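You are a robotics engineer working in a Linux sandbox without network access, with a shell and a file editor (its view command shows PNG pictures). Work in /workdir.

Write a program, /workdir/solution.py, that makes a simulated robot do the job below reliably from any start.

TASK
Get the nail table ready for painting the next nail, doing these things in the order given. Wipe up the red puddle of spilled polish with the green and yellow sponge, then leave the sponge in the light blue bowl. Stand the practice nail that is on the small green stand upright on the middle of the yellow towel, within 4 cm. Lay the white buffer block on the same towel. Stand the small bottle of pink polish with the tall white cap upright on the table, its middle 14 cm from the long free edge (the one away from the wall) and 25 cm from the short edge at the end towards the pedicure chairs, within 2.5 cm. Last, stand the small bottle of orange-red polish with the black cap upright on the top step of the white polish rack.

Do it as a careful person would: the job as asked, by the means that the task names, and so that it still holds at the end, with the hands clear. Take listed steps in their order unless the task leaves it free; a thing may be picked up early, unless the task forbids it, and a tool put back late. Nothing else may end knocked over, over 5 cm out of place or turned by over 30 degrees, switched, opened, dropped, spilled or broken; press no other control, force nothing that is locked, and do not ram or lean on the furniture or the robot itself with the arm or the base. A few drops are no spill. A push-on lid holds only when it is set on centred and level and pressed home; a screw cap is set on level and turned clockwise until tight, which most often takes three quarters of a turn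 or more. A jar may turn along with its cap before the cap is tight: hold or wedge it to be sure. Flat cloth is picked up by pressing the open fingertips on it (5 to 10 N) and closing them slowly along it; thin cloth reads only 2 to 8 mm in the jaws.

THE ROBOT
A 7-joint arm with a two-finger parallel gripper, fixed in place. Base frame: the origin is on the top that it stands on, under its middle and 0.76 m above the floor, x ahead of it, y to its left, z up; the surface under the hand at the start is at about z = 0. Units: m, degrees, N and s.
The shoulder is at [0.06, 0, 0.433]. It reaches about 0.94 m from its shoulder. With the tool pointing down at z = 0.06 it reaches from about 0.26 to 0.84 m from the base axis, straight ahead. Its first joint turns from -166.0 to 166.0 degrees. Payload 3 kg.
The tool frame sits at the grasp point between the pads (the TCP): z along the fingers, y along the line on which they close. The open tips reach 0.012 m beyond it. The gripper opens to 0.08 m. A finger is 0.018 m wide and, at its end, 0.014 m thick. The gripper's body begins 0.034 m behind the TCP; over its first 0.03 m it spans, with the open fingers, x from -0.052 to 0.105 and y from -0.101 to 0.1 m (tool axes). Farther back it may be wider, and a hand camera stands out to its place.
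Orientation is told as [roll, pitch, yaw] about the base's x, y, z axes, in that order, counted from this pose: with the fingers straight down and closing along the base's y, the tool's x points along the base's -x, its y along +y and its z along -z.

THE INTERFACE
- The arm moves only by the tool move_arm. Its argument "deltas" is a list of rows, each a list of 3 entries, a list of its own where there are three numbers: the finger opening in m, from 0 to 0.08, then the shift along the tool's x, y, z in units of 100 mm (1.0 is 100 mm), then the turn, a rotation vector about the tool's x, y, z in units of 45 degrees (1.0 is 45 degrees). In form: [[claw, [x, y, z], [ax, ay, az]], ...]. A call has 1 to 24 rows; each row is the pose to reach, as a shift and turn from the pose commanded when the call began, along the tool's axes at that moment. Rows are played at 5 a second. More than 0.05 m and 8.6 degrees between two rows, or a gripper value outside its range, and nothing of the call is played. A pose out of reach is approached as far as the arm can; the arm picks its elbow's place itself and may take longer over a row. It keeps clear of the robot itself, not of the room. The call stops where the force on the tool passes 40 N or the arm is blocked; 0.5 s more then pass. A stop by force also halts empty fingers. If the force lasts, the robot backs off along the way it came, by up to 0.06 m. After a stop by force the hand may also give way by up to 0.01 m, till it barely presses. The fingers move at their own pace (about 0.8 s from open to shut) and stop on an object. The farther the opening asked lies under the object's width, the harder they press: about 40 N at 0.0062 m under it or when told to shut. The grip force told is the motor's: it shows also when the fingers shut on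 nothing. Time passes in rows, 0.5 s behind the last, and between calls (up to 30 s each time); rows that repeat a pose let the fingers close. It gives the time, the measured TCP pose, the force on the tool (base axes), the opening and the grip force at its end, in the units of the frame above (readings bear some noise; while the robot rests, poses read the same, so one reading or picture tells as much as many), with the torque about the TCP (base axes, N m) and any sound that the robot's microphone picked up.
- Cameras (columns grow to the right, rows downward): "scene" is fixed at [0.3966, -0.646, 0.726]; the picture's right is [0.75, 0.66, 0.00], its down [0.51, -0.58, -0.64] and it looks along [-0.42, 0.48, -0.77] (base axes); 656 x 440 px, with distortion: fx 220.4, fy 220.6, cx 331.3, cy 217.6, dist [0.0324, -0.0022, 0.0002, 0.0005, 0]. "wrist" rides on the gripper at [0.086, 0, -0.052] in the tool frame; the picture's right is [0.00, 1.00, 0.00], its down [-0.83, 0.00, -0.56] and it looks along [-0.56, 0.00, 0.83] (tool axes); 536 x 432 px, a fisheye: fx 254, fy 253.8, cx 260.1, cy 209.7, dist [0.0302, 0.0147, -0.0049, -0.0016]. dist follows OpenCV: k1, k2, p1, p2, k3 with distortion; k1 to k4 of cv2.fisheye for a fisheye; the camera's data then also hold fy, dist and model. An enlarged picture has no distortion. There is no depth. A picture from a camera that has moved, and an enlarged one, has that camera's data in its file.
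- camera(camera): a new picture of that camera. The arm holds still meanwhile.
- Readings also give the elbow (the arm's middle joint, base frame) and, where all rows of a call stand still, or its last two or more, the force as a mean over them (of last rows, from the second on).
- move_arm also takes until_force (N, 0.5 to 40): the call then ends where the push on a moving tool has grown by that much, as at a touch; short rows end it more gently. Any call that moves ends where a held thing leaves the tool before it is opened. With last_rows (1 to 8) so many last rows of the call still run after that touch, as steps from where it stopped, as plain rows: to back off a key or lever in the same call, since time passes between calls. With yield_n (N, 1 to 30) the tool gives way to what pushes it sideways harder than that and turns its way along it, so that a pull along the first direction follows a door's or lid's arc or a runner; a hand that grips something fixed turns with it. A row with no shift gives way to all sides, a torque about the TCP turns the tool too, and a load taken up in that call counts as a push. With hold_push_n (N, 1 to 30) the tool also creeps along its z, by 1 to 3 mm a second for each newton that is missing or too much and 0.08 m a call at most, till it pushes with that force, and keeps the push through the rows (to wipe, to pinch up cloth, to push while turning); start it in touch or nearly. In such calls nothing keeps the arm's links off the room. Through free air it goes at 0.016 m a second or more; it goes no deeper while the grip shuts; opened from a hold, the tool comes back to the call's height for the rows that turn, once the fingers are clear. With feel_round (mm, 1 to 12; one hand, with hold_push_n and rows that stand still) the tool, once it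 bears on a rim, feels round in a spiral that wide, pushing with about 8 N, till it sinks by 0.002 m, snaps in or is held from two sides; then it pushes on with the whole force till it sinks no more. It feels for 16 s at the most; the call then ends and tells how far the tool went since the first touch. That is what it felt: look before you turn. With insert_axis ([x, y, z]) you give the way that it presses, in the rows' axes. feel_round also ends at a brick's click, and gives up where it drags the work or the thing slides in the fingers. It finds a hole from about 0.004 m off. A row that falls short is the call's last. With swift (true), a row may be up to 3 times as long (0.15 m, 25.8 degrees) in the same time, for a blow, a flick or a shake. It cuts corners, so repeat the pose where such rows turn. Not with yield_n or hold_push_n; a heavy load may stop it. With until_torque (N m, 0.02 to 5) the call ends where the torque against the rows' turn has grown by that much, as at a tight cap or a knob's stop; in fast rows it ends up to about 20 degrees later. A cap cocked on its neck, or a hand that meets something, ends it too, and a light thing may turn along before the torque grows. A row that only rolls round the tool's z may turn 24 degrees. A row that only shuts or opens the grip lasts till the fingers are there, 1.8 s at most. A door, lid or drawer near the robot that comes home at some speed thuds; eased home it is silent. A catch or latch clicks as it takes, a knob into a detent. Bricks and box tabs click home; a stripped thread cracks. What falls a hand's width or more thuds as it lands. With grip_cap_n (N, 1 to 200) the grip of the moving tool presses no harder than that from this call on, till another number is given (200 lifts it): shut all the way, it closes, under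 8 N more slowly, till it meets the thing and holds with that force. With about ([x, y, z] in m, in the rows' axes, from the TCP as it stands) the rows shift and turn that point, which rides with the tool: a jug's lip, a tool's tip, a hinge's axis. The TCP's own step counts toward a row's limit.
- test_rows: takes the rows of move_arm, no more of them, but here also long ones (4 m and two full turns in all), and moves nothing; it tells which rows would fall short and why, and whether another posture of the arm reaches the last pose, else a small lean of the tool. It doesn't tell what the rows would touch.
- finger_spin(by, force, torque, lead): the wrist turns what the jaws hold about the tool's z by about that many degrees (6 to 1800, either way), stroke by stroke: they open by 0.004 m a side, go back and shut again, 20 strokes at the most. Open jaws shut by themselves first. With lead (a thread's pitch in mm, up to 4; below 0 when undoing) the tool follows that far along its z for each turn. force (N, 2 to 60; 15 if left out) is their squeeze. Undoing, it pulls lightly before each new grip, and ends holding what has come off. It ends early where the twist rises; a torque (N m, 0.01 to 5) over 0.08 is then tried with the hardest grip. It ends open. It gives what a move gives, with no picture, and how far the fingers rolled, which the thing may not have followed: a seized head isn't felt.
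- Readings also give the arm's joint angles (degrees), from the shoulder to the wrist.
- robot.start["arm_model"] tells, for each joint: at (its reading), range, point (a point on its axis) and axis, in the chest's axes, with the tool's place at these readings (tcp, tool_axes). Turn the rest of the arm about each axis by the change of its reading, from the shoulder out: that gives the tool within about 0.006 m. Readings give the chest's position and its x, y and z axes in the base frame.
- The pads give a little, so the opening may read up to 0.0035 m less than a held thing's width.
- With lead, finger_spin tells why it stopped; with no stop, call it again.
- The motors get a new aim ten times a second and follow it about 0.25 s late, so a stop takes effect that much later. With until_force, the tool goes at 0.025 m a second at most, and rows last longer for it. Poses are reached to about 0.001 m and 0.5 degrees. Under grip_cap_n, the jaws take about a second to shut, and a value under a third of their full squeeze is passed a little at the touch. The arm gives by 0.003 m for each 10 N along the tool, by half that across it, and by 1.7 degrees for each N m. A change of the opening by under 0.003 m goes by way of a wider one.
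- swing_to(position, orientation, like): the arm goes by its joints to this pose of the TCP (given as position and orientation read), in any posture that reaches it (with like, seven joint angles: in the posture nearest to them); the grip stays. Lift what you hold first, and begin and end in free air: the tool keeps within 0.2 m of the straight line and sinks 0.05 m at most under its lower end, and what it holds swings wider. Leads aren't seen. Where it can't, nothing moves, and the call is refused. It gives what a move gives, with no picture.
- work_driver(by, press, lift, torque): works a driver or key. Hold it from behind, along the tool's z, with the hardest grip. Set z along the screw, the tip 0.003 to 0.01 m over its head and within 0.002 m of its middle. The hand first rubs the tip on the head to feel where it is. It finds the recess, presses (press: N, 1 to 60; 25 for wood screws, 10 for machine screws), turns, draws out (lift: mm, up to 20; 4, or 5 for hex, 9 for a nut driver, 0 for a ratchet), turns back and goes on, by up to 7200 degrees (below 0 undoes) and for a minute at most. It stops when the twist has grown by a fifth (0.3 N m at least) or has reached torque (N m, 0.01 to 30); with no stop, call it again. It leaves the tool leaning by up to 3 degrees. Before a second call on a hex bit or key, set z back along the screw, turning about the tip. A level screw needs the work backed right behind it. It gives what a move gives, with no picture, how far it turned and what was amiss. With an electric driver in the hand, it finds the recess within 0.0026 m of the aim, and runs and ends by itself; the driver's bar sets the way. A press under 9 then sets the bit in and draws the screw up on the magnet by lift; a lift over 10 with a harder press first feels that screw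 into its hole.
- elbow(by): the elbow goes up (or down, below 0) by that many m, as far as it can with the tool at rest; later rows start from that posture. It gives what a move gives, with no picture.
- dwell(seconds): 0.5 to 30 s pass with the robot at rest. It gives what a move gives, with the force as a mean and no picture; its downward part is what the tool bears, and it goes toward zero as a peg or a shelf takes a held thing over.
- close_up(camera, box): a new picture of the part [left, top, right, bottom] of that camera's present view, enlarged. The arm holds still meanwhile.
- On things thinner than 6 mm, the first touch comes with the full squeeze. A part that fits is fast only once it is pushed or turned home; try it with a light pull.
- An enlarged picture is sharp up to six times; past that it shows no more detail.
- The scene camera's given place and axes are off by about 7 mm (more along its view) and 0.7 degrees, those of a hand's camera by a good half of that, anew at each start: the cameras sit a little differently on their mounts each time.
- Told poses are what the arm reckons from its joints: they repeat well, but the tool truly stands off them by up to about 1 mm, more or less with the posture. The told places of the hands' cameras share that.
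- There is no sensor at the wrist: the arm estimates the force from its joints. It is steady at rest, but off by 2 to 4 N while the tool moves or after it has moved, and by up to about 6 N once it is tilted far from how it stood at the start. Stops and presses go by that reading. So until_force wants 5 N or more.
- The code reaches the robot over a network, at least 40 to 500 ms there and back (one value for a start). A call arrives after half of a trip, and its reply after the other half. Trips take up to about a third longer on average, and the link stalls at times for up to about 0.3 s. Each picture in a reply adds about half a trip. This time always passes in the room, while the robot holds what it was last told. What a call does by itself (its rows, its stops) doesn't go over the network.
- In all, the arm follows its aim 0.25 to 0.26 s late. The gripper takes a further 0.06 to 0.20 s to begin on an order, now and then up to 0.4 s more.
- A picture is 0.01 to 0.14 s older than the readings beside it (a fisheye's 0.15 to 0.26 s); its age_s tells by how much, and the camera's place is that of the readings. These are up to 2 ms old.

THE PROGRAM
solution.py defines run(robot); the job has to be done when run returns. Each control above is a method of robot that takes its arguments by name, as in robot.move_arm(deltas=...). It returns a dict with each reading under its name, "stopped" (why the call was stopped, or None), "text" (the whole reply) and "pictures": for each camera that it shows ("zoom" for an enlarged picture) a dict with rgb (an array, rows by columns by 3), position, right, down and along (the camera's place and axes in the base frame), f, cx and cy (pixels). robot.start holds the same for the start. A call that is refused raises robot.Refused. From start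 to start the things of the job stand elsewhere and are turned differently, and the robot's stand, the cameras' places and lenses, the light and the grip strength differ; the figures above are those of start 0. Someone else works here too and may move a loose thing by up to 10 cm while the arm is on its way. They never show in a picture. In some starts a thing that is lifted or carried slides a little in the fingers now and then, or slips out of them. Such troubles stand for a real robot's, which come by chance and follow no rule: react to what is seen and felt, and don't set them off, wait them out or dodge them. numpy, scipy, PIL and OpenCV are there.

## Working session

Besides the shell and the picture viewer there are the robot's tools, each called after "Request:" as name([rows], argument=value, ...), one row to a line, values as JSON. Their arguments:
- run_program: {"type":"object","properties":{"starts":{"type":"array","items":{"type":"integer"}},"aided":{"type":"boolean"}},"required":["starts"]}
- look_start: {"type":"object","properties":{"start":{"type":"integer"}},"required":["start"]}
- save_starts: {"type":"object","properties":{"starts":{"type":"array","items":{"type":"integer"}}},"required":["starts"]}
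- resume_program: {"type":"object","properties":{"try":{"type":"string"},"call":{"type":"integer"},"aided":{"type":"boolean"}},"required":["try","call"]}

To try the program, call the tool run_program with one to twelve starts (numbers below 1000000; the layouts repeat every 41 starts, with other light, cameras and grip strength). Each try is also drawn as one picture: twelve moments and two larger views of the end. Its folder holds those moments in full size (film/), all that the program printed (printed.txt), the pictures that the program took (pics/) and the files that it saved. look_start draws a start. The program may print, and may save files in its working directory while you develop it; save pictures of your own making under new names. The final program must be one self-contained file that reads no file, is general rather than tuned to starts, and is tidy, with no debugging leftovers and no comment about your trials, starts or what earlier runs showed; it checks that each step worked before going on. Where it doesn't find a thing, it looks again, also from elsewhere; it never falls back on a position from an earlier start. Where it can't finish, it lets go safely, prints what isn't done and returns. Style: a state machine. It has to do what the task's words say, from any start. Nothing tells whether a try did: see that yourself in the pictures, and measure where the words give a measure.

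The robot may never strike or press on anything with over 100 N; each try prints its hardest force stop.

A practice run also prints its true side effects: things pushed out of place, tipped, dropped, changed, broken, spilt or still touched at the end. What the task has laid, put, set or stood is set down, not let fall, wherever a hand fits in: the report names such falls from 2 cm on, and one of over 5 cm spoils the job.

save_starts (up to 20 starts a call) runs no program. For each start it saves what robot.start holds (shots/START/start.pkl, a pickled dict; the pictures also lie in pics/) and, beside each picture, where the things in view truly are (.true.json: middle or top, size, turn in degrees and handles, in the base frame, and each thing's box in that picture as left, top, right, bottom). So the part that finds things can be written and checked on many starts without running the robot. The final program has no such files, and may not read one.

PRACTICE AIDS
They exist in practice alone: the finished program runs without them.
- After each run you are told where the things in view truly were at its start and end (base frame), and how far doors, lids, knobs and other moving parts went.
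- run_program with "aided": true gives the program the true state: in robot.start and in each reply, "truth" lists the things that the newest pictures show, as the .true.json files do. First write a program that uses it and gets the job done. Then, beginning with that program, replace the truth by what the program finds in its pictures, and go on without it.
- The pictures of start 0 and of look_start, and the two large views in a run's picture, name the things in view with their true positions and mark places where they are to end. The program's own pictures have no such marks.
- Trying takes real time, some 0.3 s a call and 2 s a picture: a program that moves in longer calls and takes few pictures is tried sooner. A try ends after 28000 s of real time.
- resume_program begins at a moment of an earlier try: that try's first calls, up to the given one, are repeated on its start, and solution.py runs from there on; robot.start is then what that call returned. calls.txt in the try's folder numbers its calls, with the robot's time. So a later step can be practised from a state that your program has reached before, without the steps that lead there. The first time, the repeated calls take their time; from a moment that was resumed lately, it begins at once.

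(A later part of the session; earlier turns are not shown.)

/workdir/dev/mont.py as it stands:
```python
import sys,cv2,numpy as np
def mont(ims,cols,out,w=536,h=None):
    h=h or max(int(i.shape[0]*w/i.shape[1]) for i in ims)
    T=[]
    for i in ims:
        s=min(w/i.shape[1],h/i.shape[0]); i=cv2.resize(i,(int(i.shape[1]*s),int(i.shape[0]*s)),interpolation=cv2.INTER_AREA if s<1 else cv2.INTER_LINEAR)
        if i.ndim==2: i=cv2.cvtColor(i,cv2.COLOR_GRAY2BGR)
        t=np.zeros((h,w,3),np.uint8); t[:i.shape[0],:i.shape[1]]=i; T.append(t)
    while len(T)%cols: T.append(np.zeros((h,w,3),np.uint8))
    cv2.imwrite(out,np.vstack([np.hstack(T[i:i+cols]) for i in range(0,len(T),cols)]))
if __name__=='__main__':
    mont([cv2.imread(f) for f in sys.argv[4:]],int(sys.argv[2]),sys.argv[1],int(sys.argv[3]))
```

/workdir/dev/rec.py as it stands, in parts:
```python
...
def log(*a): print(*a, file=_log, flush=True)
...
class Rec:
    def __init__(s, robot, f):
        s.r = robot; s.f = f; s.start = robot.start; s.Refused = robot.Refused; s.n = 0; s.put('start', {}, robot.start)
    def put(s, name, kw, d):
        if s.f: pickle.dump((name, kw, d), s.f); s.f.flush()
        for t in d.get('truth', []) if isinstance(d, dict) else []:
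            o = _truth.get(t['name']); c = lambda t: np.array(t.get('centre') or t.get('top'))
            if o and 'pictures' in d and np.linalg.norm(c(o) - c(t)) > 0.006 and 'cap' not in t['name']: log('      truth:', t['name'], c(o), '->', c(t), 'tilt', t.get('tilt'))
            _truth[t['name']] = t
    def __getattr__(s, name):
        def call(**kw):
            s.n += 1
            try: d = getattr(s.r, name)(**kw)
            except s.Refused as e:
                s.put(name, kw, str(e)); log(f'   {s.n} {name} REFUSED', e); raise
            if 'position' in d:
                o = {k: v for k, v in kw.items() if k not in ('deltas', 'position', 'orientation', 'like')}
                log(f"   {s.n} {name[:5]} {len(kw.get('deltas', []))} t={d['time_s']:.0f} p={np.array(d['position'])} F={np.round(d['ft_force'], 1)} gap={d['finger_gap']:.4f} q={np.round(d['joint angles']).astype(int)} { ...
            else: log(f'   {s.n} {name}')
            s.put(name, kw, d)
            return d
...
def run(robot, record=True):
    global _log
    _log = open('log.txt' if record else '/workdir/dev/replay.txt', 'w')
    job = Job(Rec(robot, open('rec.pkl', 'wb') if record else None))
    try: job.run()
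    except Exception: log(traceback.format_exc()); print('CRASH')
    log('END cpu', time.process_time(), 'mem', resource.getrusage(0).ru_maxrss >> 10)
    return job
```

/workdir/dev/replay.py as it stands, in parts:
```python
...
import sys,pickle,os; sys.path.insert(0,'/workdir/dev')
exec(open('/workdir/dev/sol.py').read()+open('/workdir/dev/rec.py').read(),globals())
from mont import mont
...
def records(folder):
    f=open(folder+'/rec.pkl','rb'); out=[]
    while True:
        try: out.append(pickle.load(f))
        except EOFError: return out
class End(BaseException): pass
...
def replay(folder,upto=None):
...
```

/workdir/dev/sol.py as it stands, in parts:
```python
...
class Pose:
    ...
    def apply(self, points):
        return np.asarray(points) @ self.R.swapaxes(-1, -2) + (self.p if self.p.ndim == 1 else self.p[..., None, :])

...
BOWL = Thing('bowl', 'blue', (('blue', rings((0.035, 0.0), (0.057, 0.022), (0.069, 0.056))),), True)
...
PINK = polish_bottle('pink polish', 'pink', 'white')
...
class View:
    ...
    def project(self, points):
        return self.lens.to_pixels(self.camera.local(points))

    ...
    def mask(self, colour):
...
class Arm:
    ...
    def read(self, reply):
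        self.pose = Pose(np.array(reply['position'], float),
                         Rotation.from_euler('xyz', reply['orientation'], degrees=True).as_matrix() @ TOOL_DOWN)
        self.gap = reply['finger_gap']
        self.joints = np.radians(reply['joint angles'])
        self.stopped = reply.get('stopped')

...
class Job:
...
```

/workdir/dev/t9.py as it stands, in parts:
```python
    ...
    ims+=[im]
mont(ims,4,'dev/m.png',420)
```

```bash
cd /workdir; grep -n -v '^   [0-9]' runs/011_start20/log.txt | grep -v 'path' | cut -c1-170 | sed -n 25,100p
```

```text
61:      truth: cotton swab [ 0.187 -0.201  0.003] -> [ 0.172 -0.217  0.003] tilt 2
62:      truth: cotton swab [ 0.172 -0.217  0.003] -> [ 0.157 -0.232  0.003] tilt 2
64:      truth: cotton swab [ 0.157 -0.232  0.003] -> [ 0.187 -0.201  0.003] tilt 2
65:      truth: cotton swab [ 0.187 -0.201  0.003] -> [ 0.172 -0.217  0.003] tilt 2
66:      truth: cotton swab [ 0.172 -0.217  0.003] -> [ 0.157 -0.232  0.003] tilt 2
68:      truth: sponge [ 0.24  -0.132  0.017] -> [ 0.252 -0.139  0.091] tilt None
69:      truth: cotton swab [ 0.157 -0.232  0.003] -> [ 0.187 -0.201  0.003] tilt 2
70:      truth: cotton swab [ 0.187 -0.201  0.003] -> [ 0.172 -0.217  0.003] tilt 2
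71:      truth: cotton swab [ 0.172 -0.217  0.003] -> [ 0.157 -0.232  0.003] tilt 2
72:WIPE [sponge] cpu=8
73:  chosen p=[ 0.346 -0.075  0.025] az=-15 r=0.30 tw=25 tilt=20 clear [0.056]
76:      truth: sponge [ 0.252 -0.139  0.091] -> [ 0.367 -0.091  0.09 ] tilt None
78:      truth: sponge [ 0.367 -0.091  0.09 ] -> [ 0.359 -0.087  0.041] tilt None
80:      truth: sponge [ 0.359 -0.087  0.041] -> [ 0.356 -0.083  0.017] tilt None
82:      truth: sponge [ 0.356 -0.083  0.017] -> [ 0.374 -0.091  0.016] tilt None
84:      truth: sponge [ 0.374 -0.091  0.016] -> [ 0.328 -0.084  0.016] tilt None
86:      truth: sponge [ 0.328 -0.084  0.016] -> [ 0.351 -0.09   0.016] tilt None
88:      truth: sponge [ 0.351 -0.09   0.016] -> [ 0.363 -0.097  0.088] tilt None
89:CHECK_WIPE [sponge] cpu=8
90:  chosen p=[ 0.414 -0.135  0.161] az=-21 r=0.38 tw=19 tilt=20 clear [0.058]
93:      truth: sponge [ 0.363 -0.097  0.088] -> [ 0.423 -0.143  0.148] tilt None
95:CARRY [sponge] cpu=8
96:  chosen p=[ 0.013 -0.285  0.043] az=-99 r=0.29 tw=77 tilt=20 clear [0.004]
99:      truth: sponge [ 0.424 -0.143  0.148] -> [-0.013 -0.286  0.185] tilt None
100:      truth: cotton swab [ 0.157 -0.232  0.003] -> [ 0.172 -0.217  0.003] tilt 2
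102:      truth: sponge [-0.013 -0.286  0.185] -> [-0.013 -0.287  0.108] tilt None
103:      truth: cotton swab [ 0.172 -0.217  0.003] -> [ 0.157 -0.232  0.003] tilt 2
104:      truth: cotton swab [ 0.157 -0.232  0.003] -> [ 0.172 -0.217  0.003] tilt 2
106:      truth: cotton swab [ 0.172 -0.217  0.003] -> [ 0.157 -0.232  0.003] tilt 2
107:      truth: cotton swab [ 0.157 -0.232  0.003] -> [ 0.172 -0.217  0.003] tilt 2
108:  find bowl n=1 score=0.98 [ 0.    -0.287  0.   ] yaw=93 up=1.00 err [ 1.3 -2. ]
109:SET_DOWN [sponge] cpu=9
111:      truth: sponge [-0.014 -0.288  0.108] -> [-0.005 -0.287  0.059] tilt None
112:      truth: cotton swab [ 0.172 -0.217  0.003] -> [ 0.157 -0.232  0.003] tilt 2
113:      truth: cotton swab [ 0.157 -0.232  0.003] -> [ 0.172 -0.217  0.003] tilt 2
114:      truth: cotton swab [ 0.172 -0.217  0.003] -> [ 0.187 -0.201  0.003] tilt 2
116:      truth: sponge [-0.005 -0.287  0.059] -> [ 0.    -0.286  0.03 ] tilt None
117:      truth: cotton swab [ 0.187 -0.201  0.003] -> [ 0.157 -0.232  0.003] tilt 2
118:      truth: cotton swab [ 0.157 -0.232  0.003] -> [ 0.172 -0.217  0.003] tilt 2
119:      truth: cotton swab [ 0.172 -0.217  0.003] -> [ 0.187 -0.201  0.003] tilt 2
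121:      truth: sponge [ 0.    -0.286  0.03 ] -> [-0.001 -0.286  0.036] tilt None
122:      truth: cotton swab [ 0.187 -0.201  0.003] -> [ 0.157 -0.232  0.003] tilt 2
123:      truth: cotton swab [ 0.157 -0.232  0.003] -> [ 0.172 -0.217  0.003] tilt 2
124:      truth: cotton swab [ 0.172 -0.217  0.003] -> [ 0.187 -0.201  0.003] tilt 2
126:      truth: cotton swab [ 0.187 -0.201  0.003] -> [ 0.157 -0.232  0.003] tilt 2
127:      truth: cotton swab [ 0.157 -0.232  0.003] -> [ 0.172 -0.217  0.003] tilt 2
128:CHECK_PLACE [sponge] cpu=9
130:      truth: cotton swab [ 0.172 -0.217  0.003] -> [ 0.157 -0.232  0.003] tilt 2
131:      truth: cotton swab [ 0.157 -0.232  0.003] -> [ 0.172 -0.217  0.003] tilt 2
132:  find sponge n=1 score=0.90 [-0.001 -0.288  0.018] yaw=5 up=1.00 err [ 0.4 -1.9]
133:REACH [practice nail] cpu=9
134:  grip plan p=[0.461 0.098 0.016] az=14 r=0.41 tw=130 tilt=30 hold [0.     0.     0.0164] open 0.058 clear [0.004]
139:  find practice nail n=1 score=0.83 [0.46  0.096 0.   ] yaw=153 up=1.00 err [-0.1 -1.8]
140:  grip plan p=[0.46  0.096 0.016] az=14 r=0.41 tw=-60 tilt=-20 hold [0.     0.     0.0159] open 0.058 clear [0.004]
145:  find practice nail n=1 score=0.88 [0.46  0.099 0.   ] yaw=160 up=1.00 err [-0.2  0.6]
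146:  grip plan p=[0.46  0.099 0.015] az=14 r=0.41 tw=-136 tilt=10 hold [0.     0.     0.0149] open 0.058 clear [0.016]
150:  find practice nail n=1 score=0.84 [0.459 0.097 0.   ] yaw=56 up=1.00 err [-1.3 -1. ]
151:  grip plan p=[0.459 0.097 0.015] az=14 r=0.41 tw=-142 tilt=10 hold [0.     0.     0.0149] open 0.058 clear [0.0144]
155:  find practice nail n=1 score=0.84 [0.459 0.097 0.   ] yaw=56 up=1.00 err [-1.4 -0.9]
156:GRIP [practice nail] cpu=11
158:      truth: practice nail on the green stand [0.46  0.098 0.013] -> [0.497 0.172 0.013] tilt 0
161:!!! Trouble('the fingers read 0.000 m on the practice nail')
162:RECOVER [practice nail] cpu=11
165:SEARCH [practice nail] cpu=11
166:  chosen p=[0.453 0.099 0.216] az=14 r=0.41 tw=-146 tilt=0 clear [0.08]
170:  chosen p=[0.464 0.098 0.216] az=14 r=0.42 tw=14 tilt=0 clear [0.08]
175:  find practice nail n=2 score=0.81 [0.498 0.172 0.   ] yaw=121 up=1.00 err [1.1 0. ]
176:REACH [practice nail] cpu=12
177:  grip plan p=[0.498 0.172 0.016] az=21 r=0.47 tw=30 tilt=-20 hold [0.     0.     0.0159] open 0.058 clear [0.004]
181:  find practice nail n=1 score=0.87 [0.499 0.173 0.   ] yaw=121 up=1.00 err [1.9 0.5]
182:GRIP [practice nail] cpu=12
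187:      truth: practice nail on the green stand [0.498 0.172 0.013] -> [0.484 0.174 0.093] tilt 1
188:CARRY [practice nail] cpu=12
189:  chosen p=[0.753 0.416 0.021] az=31 r=0.81 tw=1 tilt=-20 clear [0.0589]
192:      truth: practice nail on the green stand [0.484 0.174 0.093] -> [0.74  0.408 0.096] tilt 1
194:  find towel n=1 score=0.99 [0.752 0.415 0.   ] yaw=39 up=1.00 err [-3.9 -5.7]
```

```bash
cd /workdir; grep -v 'path\|swab' runs/011_start20/log.txt | sed -n '150,215p' | cut -c1-190; head -c 120000000 runs/011_start20/rec.pkl > /tmp/rec.pkl; mv /tmp/rec.pkl runs/011_start20/rec.pkl; ls runs/011_start20/pics | wc -l; ls runs/011_start20/pics | head -3
```

```text
   80 move_ 5 t=160 p=[0.7396 0.4083 0.0983] F=[-1.2  1.2  1.1] gap=0.0537 q=[  1  77  45  68 -69  38  32]  
CHECK_PLACE [practice nail] cpu=13
   81 camera
  find practice nail n=1 score=0.86 [0.753 0.416 0.005] yaw=30 up=1.00 err [0.8 1.3]
REACH [buffer block] cpu=13
  grip plan p=[0.595 0.301 0.016] az=29 r=0.61 tw=-40 tilt=30 hold [0.03   0.     0.0164] open 0.053 clear [0.0126]
   82 move_ 10 t=165 p=[0.6027 0.3211 0.0933] F=[-0.7 -0.7 -0.1] gap=0.0537 q=[  4  70  47  76 -60  87  -8]  
   83 camera
  find buffer block n=1 score=0.97 [0.577 0.278 0.   ] yaw=50 up=1.00 err [-0.3  1.2]
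GRIP [buffer block] cpu=14
   84 move_ 1 t=166 p=[0.6007 0.3135 0.0656] F=[-0.2  1.3  0.3] gap=0.0537 q=[  4  72  45  76 -60  84  -7]  
   85 move_ 11 t=169 p=[0.5957 0.3008 0.0157] F=[-0.2  0.1 -0.4] gap=0.0537 q=[  4  77  43  75 -63  81  -7] {'until_force': 7} 
   86 move_ 2 t=171 p=[0.5959 0.3008 0.0159] F=[ 0.2  0.1 -0.1] gap=0.0248 q=[  4  77  43  75 -63  81  -7] {'grip_cap_n': 20} 
      truth: white buffer block [0.577 0.277 0.013] -> [0.585 0.27  0.013] tilt 0
   87 move_ 5 t=173 p=[0.6032 0.3208 0.0929] F=[ 0.6  0.4 -0.5] gap=0.0248 q=[  4  71  47  76 -60  87  -8]  
      truth: white buffer block [0.585 0.27  0.013] -> [0.592 0.29  0.09 ] tilt 0
CARRY [buffer block] cpu=14
  chosen p=[0.68  0.395 0.021] az=33 r=0.73 tw=-96 tilt=30 clear [0.02]
   88 move_ 12 t=176 p=[0.6667 0.4109 0.0983] F=[-1.2 -0.2  0.4] gap=0.0248 q=[ 13  74  45  69 -82  74 -54]  
      truth: white buffer block [0.592 0.29  0.09 ] -> [0.687 0.385 0.095] tilt 0
   89 camera
  find towel n=1 score=0.91 [0.759 0.423 0.   ] yaw=130 up=1.00 err [3.3 2.2]
  chosen p=[0.677 0.389 0.021] az=32 r=0.73 tw=-128 tilt=30 clear [0.0265]
   90 move_ 5 t=178 p=[0.658  0.3957 0.099 ] F=[-0.2  1.3  0.5] gap=0.0248 q=[  2  67  44  87 -93  55 -70]  
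   91 camera
  find towel n=1 score=0.93 [0.761 0.421 0.   ] yaw=39 up=1.00 err [4.7 0.5]
SET_DOWN [buffer block] cpu=15
   92 move_ 3 t=180 p=[0.6705 0.3905 0.0499] F=[ 1.1 -0.4  1.3] gap=0.0248 q=[  4  73  42  81 -97  53 -69]  
      truth: white buffer block [0.688 0.384 0.095] -> [0.701 0.379 0.047] tilt 0
   93 move_ 11 t=183 p=[0.6781 0.3897 0.02  ] F=[0.3 1.  3.1] gap=0.0248 q=[  6  78  40  76 -97  51 -70] {'until_force': 5} stopped in row 10: the force on the tool changed by as much as was
      truth: white buffer block [0.701 0.379 0.047] -> [0.709 0.378 0.017] tilt 0
   94 move_ 2 t=184 p=[0.6769 0.3894 0.0197] F=[ 0.9 -0.3  3.8] gap=0.0405 q=[  6  77  40  76 -98  51 -70]  
   95 move_ 5 t=186 p=[0.6579 0.396  0.0968] F=[0.  0.1 0. ] gap=0.0408 q=[  3  67  44  87 -94  55 -69]  
CHECK_PLACE [buffer block] cpu=15
   96 camera
  find buffer block n=1 score=0.90 [0.705 0.379 0.005] yaw=160 up=1.00 err [-1.5 -0.6]
REACH [pink polish] cpu=15
  grip plan p=[0.354 0.142 0.058] az=26 r=0.33 tw=-108 tilt=-10 hold [0.    0.    0.058] open 0.042 clear [0.0305]
   97 move_ 12 t=190 p=[0.3593 0.1368 0.1386] F=[0.1 0.9 1.1] gap=0.0408 q=[-60  36  60 158 -68  26 -69]  
   98 camera
  find pink polish n=1 score=0.26 [0.353 0.141 0.   ] yaw=113 up=1.00 err [-0.2 -1.3]
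SEARCH [pink polish] cpu=15
  chosen p=[0.314 0.21  0.201] az=40 r=0.33 tw=-80 tilt=20 clear [0.08]
   99 move_ 5 t=193 p=[0.3137 0.2104 0.2013] F=[-0.8  0.3 -0.2] gap=0.0408 q=[-54  19  94 160 -62  45 -26]  
   100 camera
  chosen p=[0.388 0.082 0.205] az=14 r=0.34 tw=-106 tilt=-20 clear [0.08]
   101 move_ 6 t=196 p=[0.3882 0.0816 0.2053] F=[-0.9  0.8 -0.1] gap=0.0408 q=[-95  59  82 157 -62  51 -75]  
   102 camera
  find pink polish n=2 score=0.56 [0.353 0.141 0.   ] yaw=0 up=1.00 err [ 0.2 -0.7]
REACH [pink polish] cpu=16
  grip plan p=[0.353 0.141 0.058] az=26 r=0.33 tw=-104 tilt=-10 hold [0.    0.    0.058] open 0.042 clear [0.0342]
   103 move_ 3 t=198 p=[0.3575 0.1357 0.1367] F=[-0.1  1.1  0.9] gap=0.0408 q=[-72  55  67 157 -83  44 -59]  
   104 camera
  find pink polish n=1 score=0.25 [0.352 0.141 0.   ] yaw=0 up=1.00 err [-0.8 -1. ]
SEARCH [pink polish] cpu=16
  chosen p=[0.313 0.21  0.201] az=40 r=0.33 tw=-80 tilt=20 clear [0.08]
   105 move_ 5 t=200 p=[0.3127 0.2097 0.2017] F=[ 0.1  0.7 -0.1] gap=0.0408 q=[-53  39  90 159 -75  62 -18]  
   106 camera
  chosen p=[0.387 0.082 0.205] az=14 r=0.34 tw=-106 tilt=-20 clear [0.08]
   107 move_ 6 t=203 p=[0.3869 0.0822 0.2049] F=[-0.2  0.9  0.9] gap=0.0408 q=[-95  64  82 157 -65  55 -73]  
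   108 camera
  find pink polish n=2 score=0.56 [0.353 0.141 0.   ] yaw=0 up=1.00 err [ 0.3 -0.6]
REACH [pink polish] cpu=17
  grip plan p=[0.353 0.141 0.058] az=26 r=0.33 tw=-104 tilt=-10 hold [0.    0.    0.058] open 0.042 clear [0.0342]
   109 move_ 3 t=205 p=[0.3586 0.1357 0.1372] F=[-0.4  0.6  0.3] gap=0.0408 q=[-74  59  68 157 -86  48 -58]  
   110 camera
11636
000_scene.json
000_scene.png
000_wrist.json
```

```bash
cd /workdir; rm -rf runs/011_start20/pics
python - <<'E'
import re
s=open('dev/rec.py').read()
s=s.replace("            s.n += 1\n","            s.n += 1\n            if s.n > 420: log('CALL CAP'); raise SystemExit\n")
s=s.replace("and 'cap' not in t['name']: log(","and 'cap' not in t['name'] and 'swab' not in t['name'] and not (s.shut and c(t)[2] > 0 and np.linalg.norm(c(t) - d.get('position', s.p)) < 0.06): log(")
s=s.replace("        if s.f: pickle.dump((name, kw, d), s.f); s.f.flush()\n","        if s.f: pickle.dump((name, kw, d), s.f); s.f.flush()\n        if 'deltas' in kw: s.shut = kw['deltas'][-1][0] == 0\n        if isinstance(d, dict): s.p = d.get('position', s.p)\n")
s=s.replace("s.n = 0; s.put","s.n = 0; s.shut = False; s.p = None; s.put")
s=s.replace("    except Exception: log(traceback","    except (Exception, SystemExit): log(traceback")
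open('dev/rec.py','w').write(s)
s=open('dev/replay.py').read()
s=s.replace("except EOFError: return out","except Exception: return out")
s+='''
def overlay(v,items=(),colours=()):
    im=v.rgb[...,::-1].copy(); im[~v.valid]=im[~v.valid]*.6
    for c,col in zip(colours,((255,0,255),(0,255,0),(255,128,0),(0,0,255))): im[v.mask(c)]=im[v.mask(c)]*.4+np.array(col)*.6
    for th,pose in items:
        for _,pts in th.parts: cv2.polylines(im,[cv2.convexHull(np.rint(v.project(pose.apply(pts))).astype(np.int32))],True,(0,0,0),1)
    cv2.putText(im,str(v.n),(5,20),0,.7,(0,255,255),2); return im
'''
open('dev/replay.py','w').write(s)
E
grep -v 'path\|truth' runs/011_start0/log.txt | grep -v '^   [0-9]* move' | sed -n '45,85p' | cut -c1-120
cat > dev/x.py <<'E'
from replay import *
job=replay('runs/011_start20',103); v=[v for v in job.seen if v.n in (98,100)]
ims=[overlay(v[0]),overlay(v[0],[(PINK,job.scene.poses[PINK])],('pink','white','table')),overlay(v[1],[(PINK,job.scene.poses[PINK])],('pink','white','table'))]
job=replay('runs/011_start0',70); v=job.seen[-6:]; print([x.n for x in v])
ims+=[overlay(x,[(BOWL,job.scene.poses[BOWL])],('blue',)) for x in v]
mont(ims,3,'dev/m.png',480)
E
python dev/x.py
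```

```text
   48 camera
  find bowl n=2 score=0.00 [ 0.231 -0.255  0.   ] yaw=85 up=1.00 err [ 0.6 -0.1]
  chosen p=[ 0.146 -0.326  0.261] az=-75 r=0.34 tw=-115 tilt=-20 clear [0.08]
   50 camera
  find bowl n=3 score=0.00 [ 0.231 -0.255  0.   ] yaw=85 up=1.00 err [ 0.6 -0.1]
  chosen p=[ 0.361 -0.145  0.227] az=-26 r=0.33 tw=-66 tilt=40 clear [0.0679]
   52 camera
  find bowl n=4 score=0.97 [ 0.232 -0.253  0.   ] yaw=131 up=1.00 err [2.  1.9]
  chosen p=[ 0.244 -0.251  0.043] az=-54 r=0.31 tw=-64 tilt=10 clear [0.004]
   54 camera
  find bowl n=1 score=0.00 [ 0.232 -0.253  0.   ] yaw=131 up=1.00 err [2.  1.9]
  chosen p=[ 0.317 -0.324  0.261] az=-52 r=0.41 tw=-192 tilt=-20 clear [0.0738]
   57 camera
  find bowl n=2 score=0.00 [ 0.232 -0.253  0.   ] yaw=131 up=1.00 err [2.  1.9]
  chosen p=[ 0.147 -0.324  0.261] az=-75 r=0.34 tw=-115 tilt=-20 clear [0.08]
   59 camera
  find bowl n=3 score=0.00 [ 0.232 -0.253  0.   ] yaw=131 up=1.00 err [2.  1.9]
  chosen p=[ 0.317 -0.105  0.227] az=-22 r=0.28 tw=-82 tilt=40 clear [0.08]
   61 camera
  find bowl n=4 score=0.00 [ 0.231 -0.252  0.   ] yaw=150 up=1.00 err [0.8 2.9]
!!! Trouble('the bowl is not found')
RECOVER [sponge] cpu=12
CARRY [sponge] cpu=12
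  chosen p=[ 0.244 -0.251  0.043] az=-54 r=0.31 tw=-64 tilt=10 clear [0.004]
   64 camera
  find bowl n=1 score=0.00 [ 0.232 -0.253  0.   ] yaw=131 up=1.00 err [2.  1.9]
  chosen p=[ 0.317 -0.324  0.261] az=-52 r=0.41 tw=-192 tilt=-20 clear [0.0738]
   67 camera
  find bowl n=2 score=0.00 [ 0.232 -0.253  0.   ] yaw=131 up=1.00 err [2.  1.9]
  chosen p=[ 0.147 -0.324  0.261] az=-75 r=0.34 tw=-115 tilt=-20 clear [0.08]
   69 camera
  find bowl n=3 score=0.00 [ 0.232 -0.253  0.   ] yaw=131 up=1.00 err [2.  1.9]
  chosen p=[ 0.317 -0.105  0.227] az=-22 r=0.28 tw=-82 tilt=40 clear [0.08]
   71 camera
  find bowl n=4 score=0.00 [ 0.232 -0.252  0.   ] yaw=131 up=1.00 err [1.6 3. ]
!!! Trouble('the bowl is not found')
RECOVER [sponge] cpu=13
CARRY [sponge] cpu=13
  chosen p=[ 0.244 -0.251  0.043] az=-54 r=0.31 tw=-64 tilt=10 clear [0.004]
   74 camera
  find bowl n=1 score=0.00 [ 0.232 -0.253  0.   ] yaw=131 up=1.00 err [2.  1.9]
GRIP: the fingers read 0.000 m on the practice nail
end: call 104: camera vs camera
CARRY: the bowl is not found
end: call 71: camera vs camera
[57, 59, 61, 64, 67, 69]
```

View /workdir/dev/m.png

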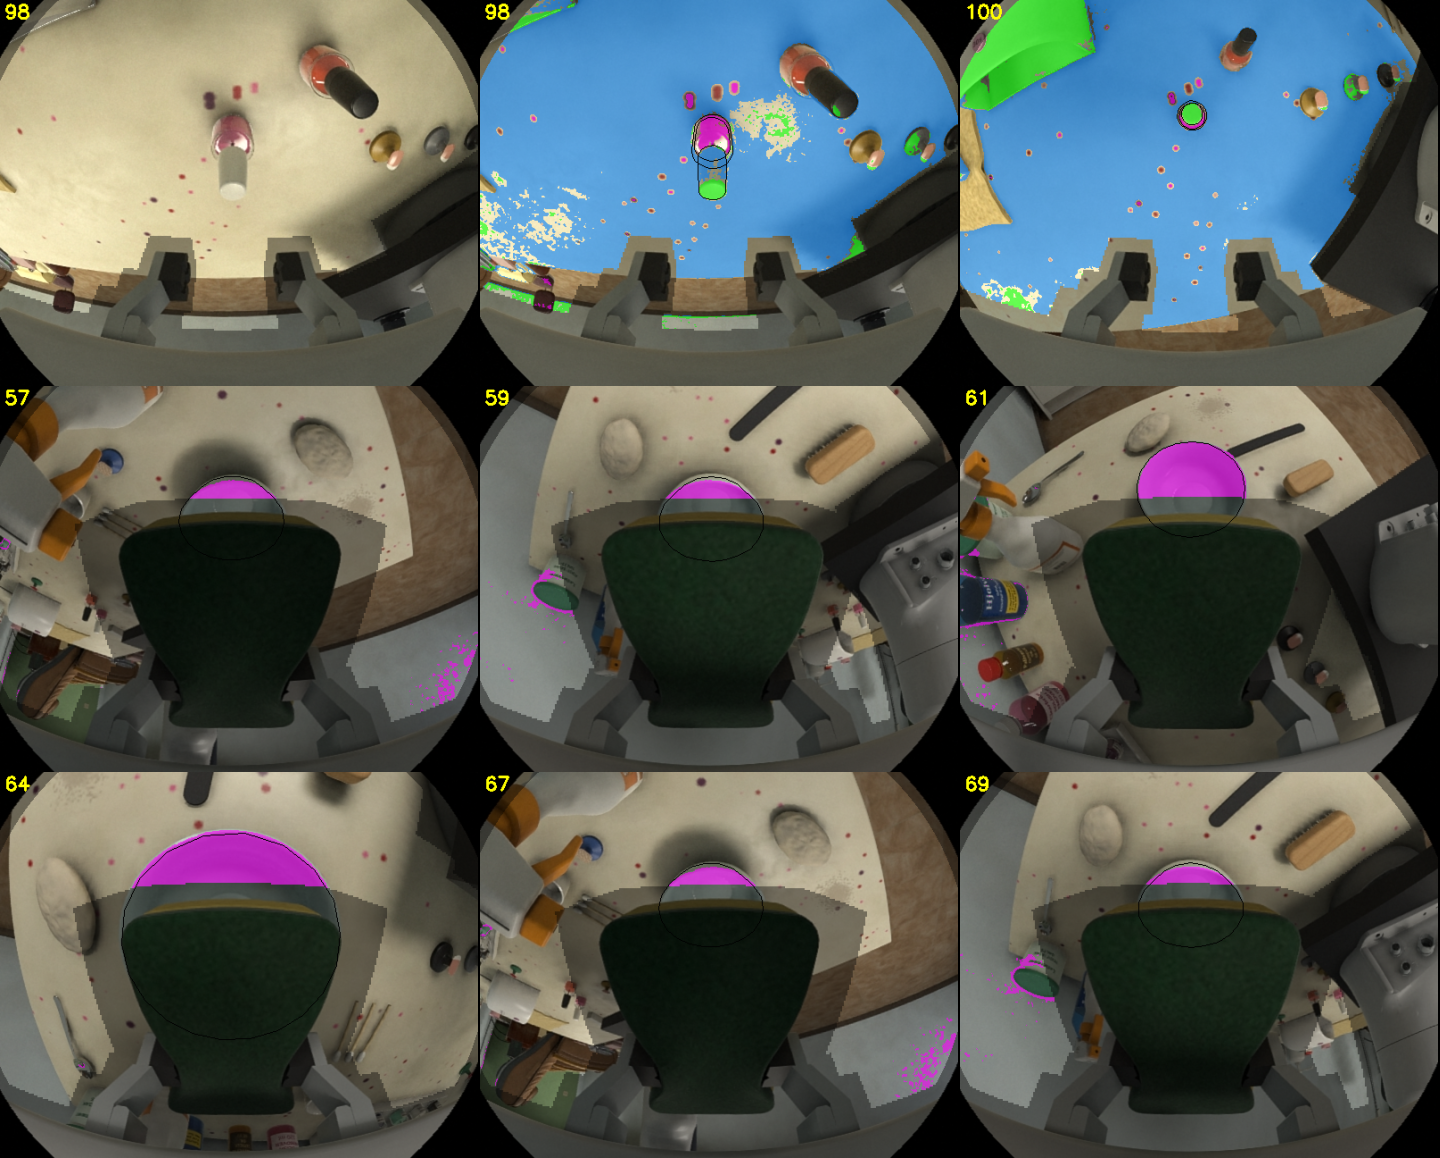

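```bash
cd /workdir; grep '^   [0-9]* move' runs/011_start20/log.txt | sed -n '1,60p' | sed 's/F=.*gap=[0-9.]* //; s/move_//' | cut -c1-90 | awk 'NR%2==0'; echo; grep '^   [0-9]* move' runs/011_start4/log.txt | sed 's/F=.*gap=[0-9.]* //; s/move_//' | cut -c1-90 | awk 'NR%5==0'
```

```text
   8  14 t=14 p=[ 0.2136 -0.2915  0.36  ] q=[-74 -34  10 161  13  55  61]  
   12  9 t=23 p=[ 0.2789 -0.2469  0.3297] q=[-35 -32 -15 165 -11  46 -86]  
   16  13 t=31 p=[0.5105 0.3131 0.4014] q=[ 16   9  21 110  -5  74  -7]  
   20  9 t=37 p=[0.5858 0.1019 0.3093] q=[ 13   7  -2 129   0  43  94]  
   24  9 t=47 p=[ 0.2439 -0.1336  0.1033] q=[-16  16 -14 169  15  16 -14]  
   27  11 t=51 p=[ 0.23   -0.1255  0.0255] q=[-30  36   1 163  22   0 -20] {'until_force':
   29  5 t=56 p=[ 0.2421 -0.1325  0.1038] q=[-16  16 -14 169  16  17 -14]  
   31  3 t=59 p=[ 0.3501 -0.0785  0.0543] q=[-13  30   0 153  30  18  -4]  
   33  20 t=66 p=[ 0.3648 -0.0828  0.025 ] q=[-14  36   1 148  31  16  -5]  
   35  10 t=74 p=[ 0.3425 -0.0815  0.0237] q=[-17  36   3 151  32  13  -6]  
   37  3 t=77 p=[ 0.4135 -0.1354  0.1612] q=[-10  15 -12 146  14  40   5]  
   40  3 t=84 p=[-0.0008 -0.2861  0.1214] q=[-43  25 -53 159  80  40   4]  
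   43  12 t=89 p=[ 0.012  -0.2856  0.0353] q=[-52  44 -37 150 100  46  -8] {'until_force':
   45  5 t=92 p=[-0.0011 -0.287   0.1131] q=[-45  27 -51 158  82  41   2]  
   48  7 t=100 p=[0.4516 0.0786 0.0934] q=[ 22  27 -11 145 111  29  21]  
   51  10 t=109 p=[0.456  0.0831 0.0952] q=[-36  36  36 154   0  -8 -80]  
   55  1 t=115 p=[0.4525 0.1003 0.0942] q=[ -5  29   9 143 -91   9 -62]  
   58  11 t=120 p=[0.4586 0.0963 0.0144] q=[  -6   44    9  131 -110   12  -45] {'until_fo
   60  2 t=125 p=[0.459  0.0961 0.0148] q=[  -6   44    9  131 -111   11  -46]  
   62  4 t=129 p=[0.4521 0.098  0.216 ] q=[ -35    3   48  156   -6   22 -142]  
   65  9 t=136 p=[0.4649 0.0979 0.2162] q=[-20   4  32 153  -5  23  17]  
   69  1 t=141 p=[0.4897 0.1743 0.0656] q=[ -29   48   42  134 -115   36  118]  
   71  2 t=146 p=[0.4993 0.1723 0.0149] q=[ -32   61   43  128 -122   42  117] {'grip_cap_
   73  14 t=152 p=[0.7412 0.409  0.0992] q=[ -4  84  56  67 -81  44  33]  
   77  3 t=155 p=[0.7477 0.4117 0.0509] q=[  2  89  52  58 -78  41  30]  
   79  2 t=159 p=[0.7522 0.4156 0.0198] q=[  8  92  45  49 -69  38  25]  
   82  10 t=165 p=[0.6027 0.3211 0.0933] q=[  4  70  47  76 -60  87  -8]  
   85  11 t=169 p=[0.5957 0.3008 0.0157] q=[  4  77  43  75 -63  81  -7] {'until_force': 7
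   87  5 t=173 p=[0.6032 0.3208 0.0929] q=[  4  71  47  76 -60  87  -8]  
   90  5 t=178 p=[0.658  0.3957 0.099 ] q=[  2  67  44  87 -93  55 -70]  

   14  14 t=25 p=[ 0.3903 -0.0107  0.31  ] q=[  -6  -28    5  166    3   41 -184]  
   24  8 t=46 p=[ 0.4225 -0.1582  0.1048] q=[-59  28  29 145 -48  26   8]  
   30  3 t=57 p=[ 0.3792 -0.0587  0.1047] q=[-51  24  30 155 -54  21  21]  
   35  10 t=72 p=[ 0.3753 -0.0618  0.0239] q=[-36  40  11 145 -76  13  40]  
   43  20 t=89 p=[ 0.2243 -0.2645  0.1397] q=[-109   15   34  163  -66   10  -53]  
   51  10 t=106 p=[ 0.2423 -0.2202  0.2247] q=[-111  -52   96  161   30   52  -75]  
   58  4 t=116 p=[ 0.1007 -0.2857  0.1168] q=[-153  -76  114  160   98   65 -110]  
   65  5 t=130 p=[0.2816 0.1552 0.0948] q=[ -50  -55  123  160   94   43 -104]  
   71  5 t=142 p=[0.2868 0.5939 0.0978] q=[-62 -71 123  94  59  58 -79]  
   78  2 t=156 p=[0.3766 0.0632 0.016 ] q=[  24   44  -20  152  -45  -20 -137] {'grip_cap_
   84  10 t=168 p=[0.2838 0.5161 0.0202] q=[ 36  56  26 111 -55  27 -73] {'until_force': 5
   91  1 t=182 p=[0.219  0.0951 0.1052] q=[  3  18  14 166  33  34   2]  
   96  3 t=194 p=[0.0283 0.5083 0.0856] q=[ 57  52  30 106  -2  61  36]  
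   102  3 t=206 p=[0.2895 0.0124 0.1309] q=[ -6  20  -2 152  20  58   3]  
   108  20 t=218 p=[0.4683 0.0415 0.1819] q=[ 16  18   6 142 -64  58 -23]  
   114  5 t=228 p=[0.5533 0.0601 0.1923] q=[  10   16    0  142 -135   32  -20]  
```

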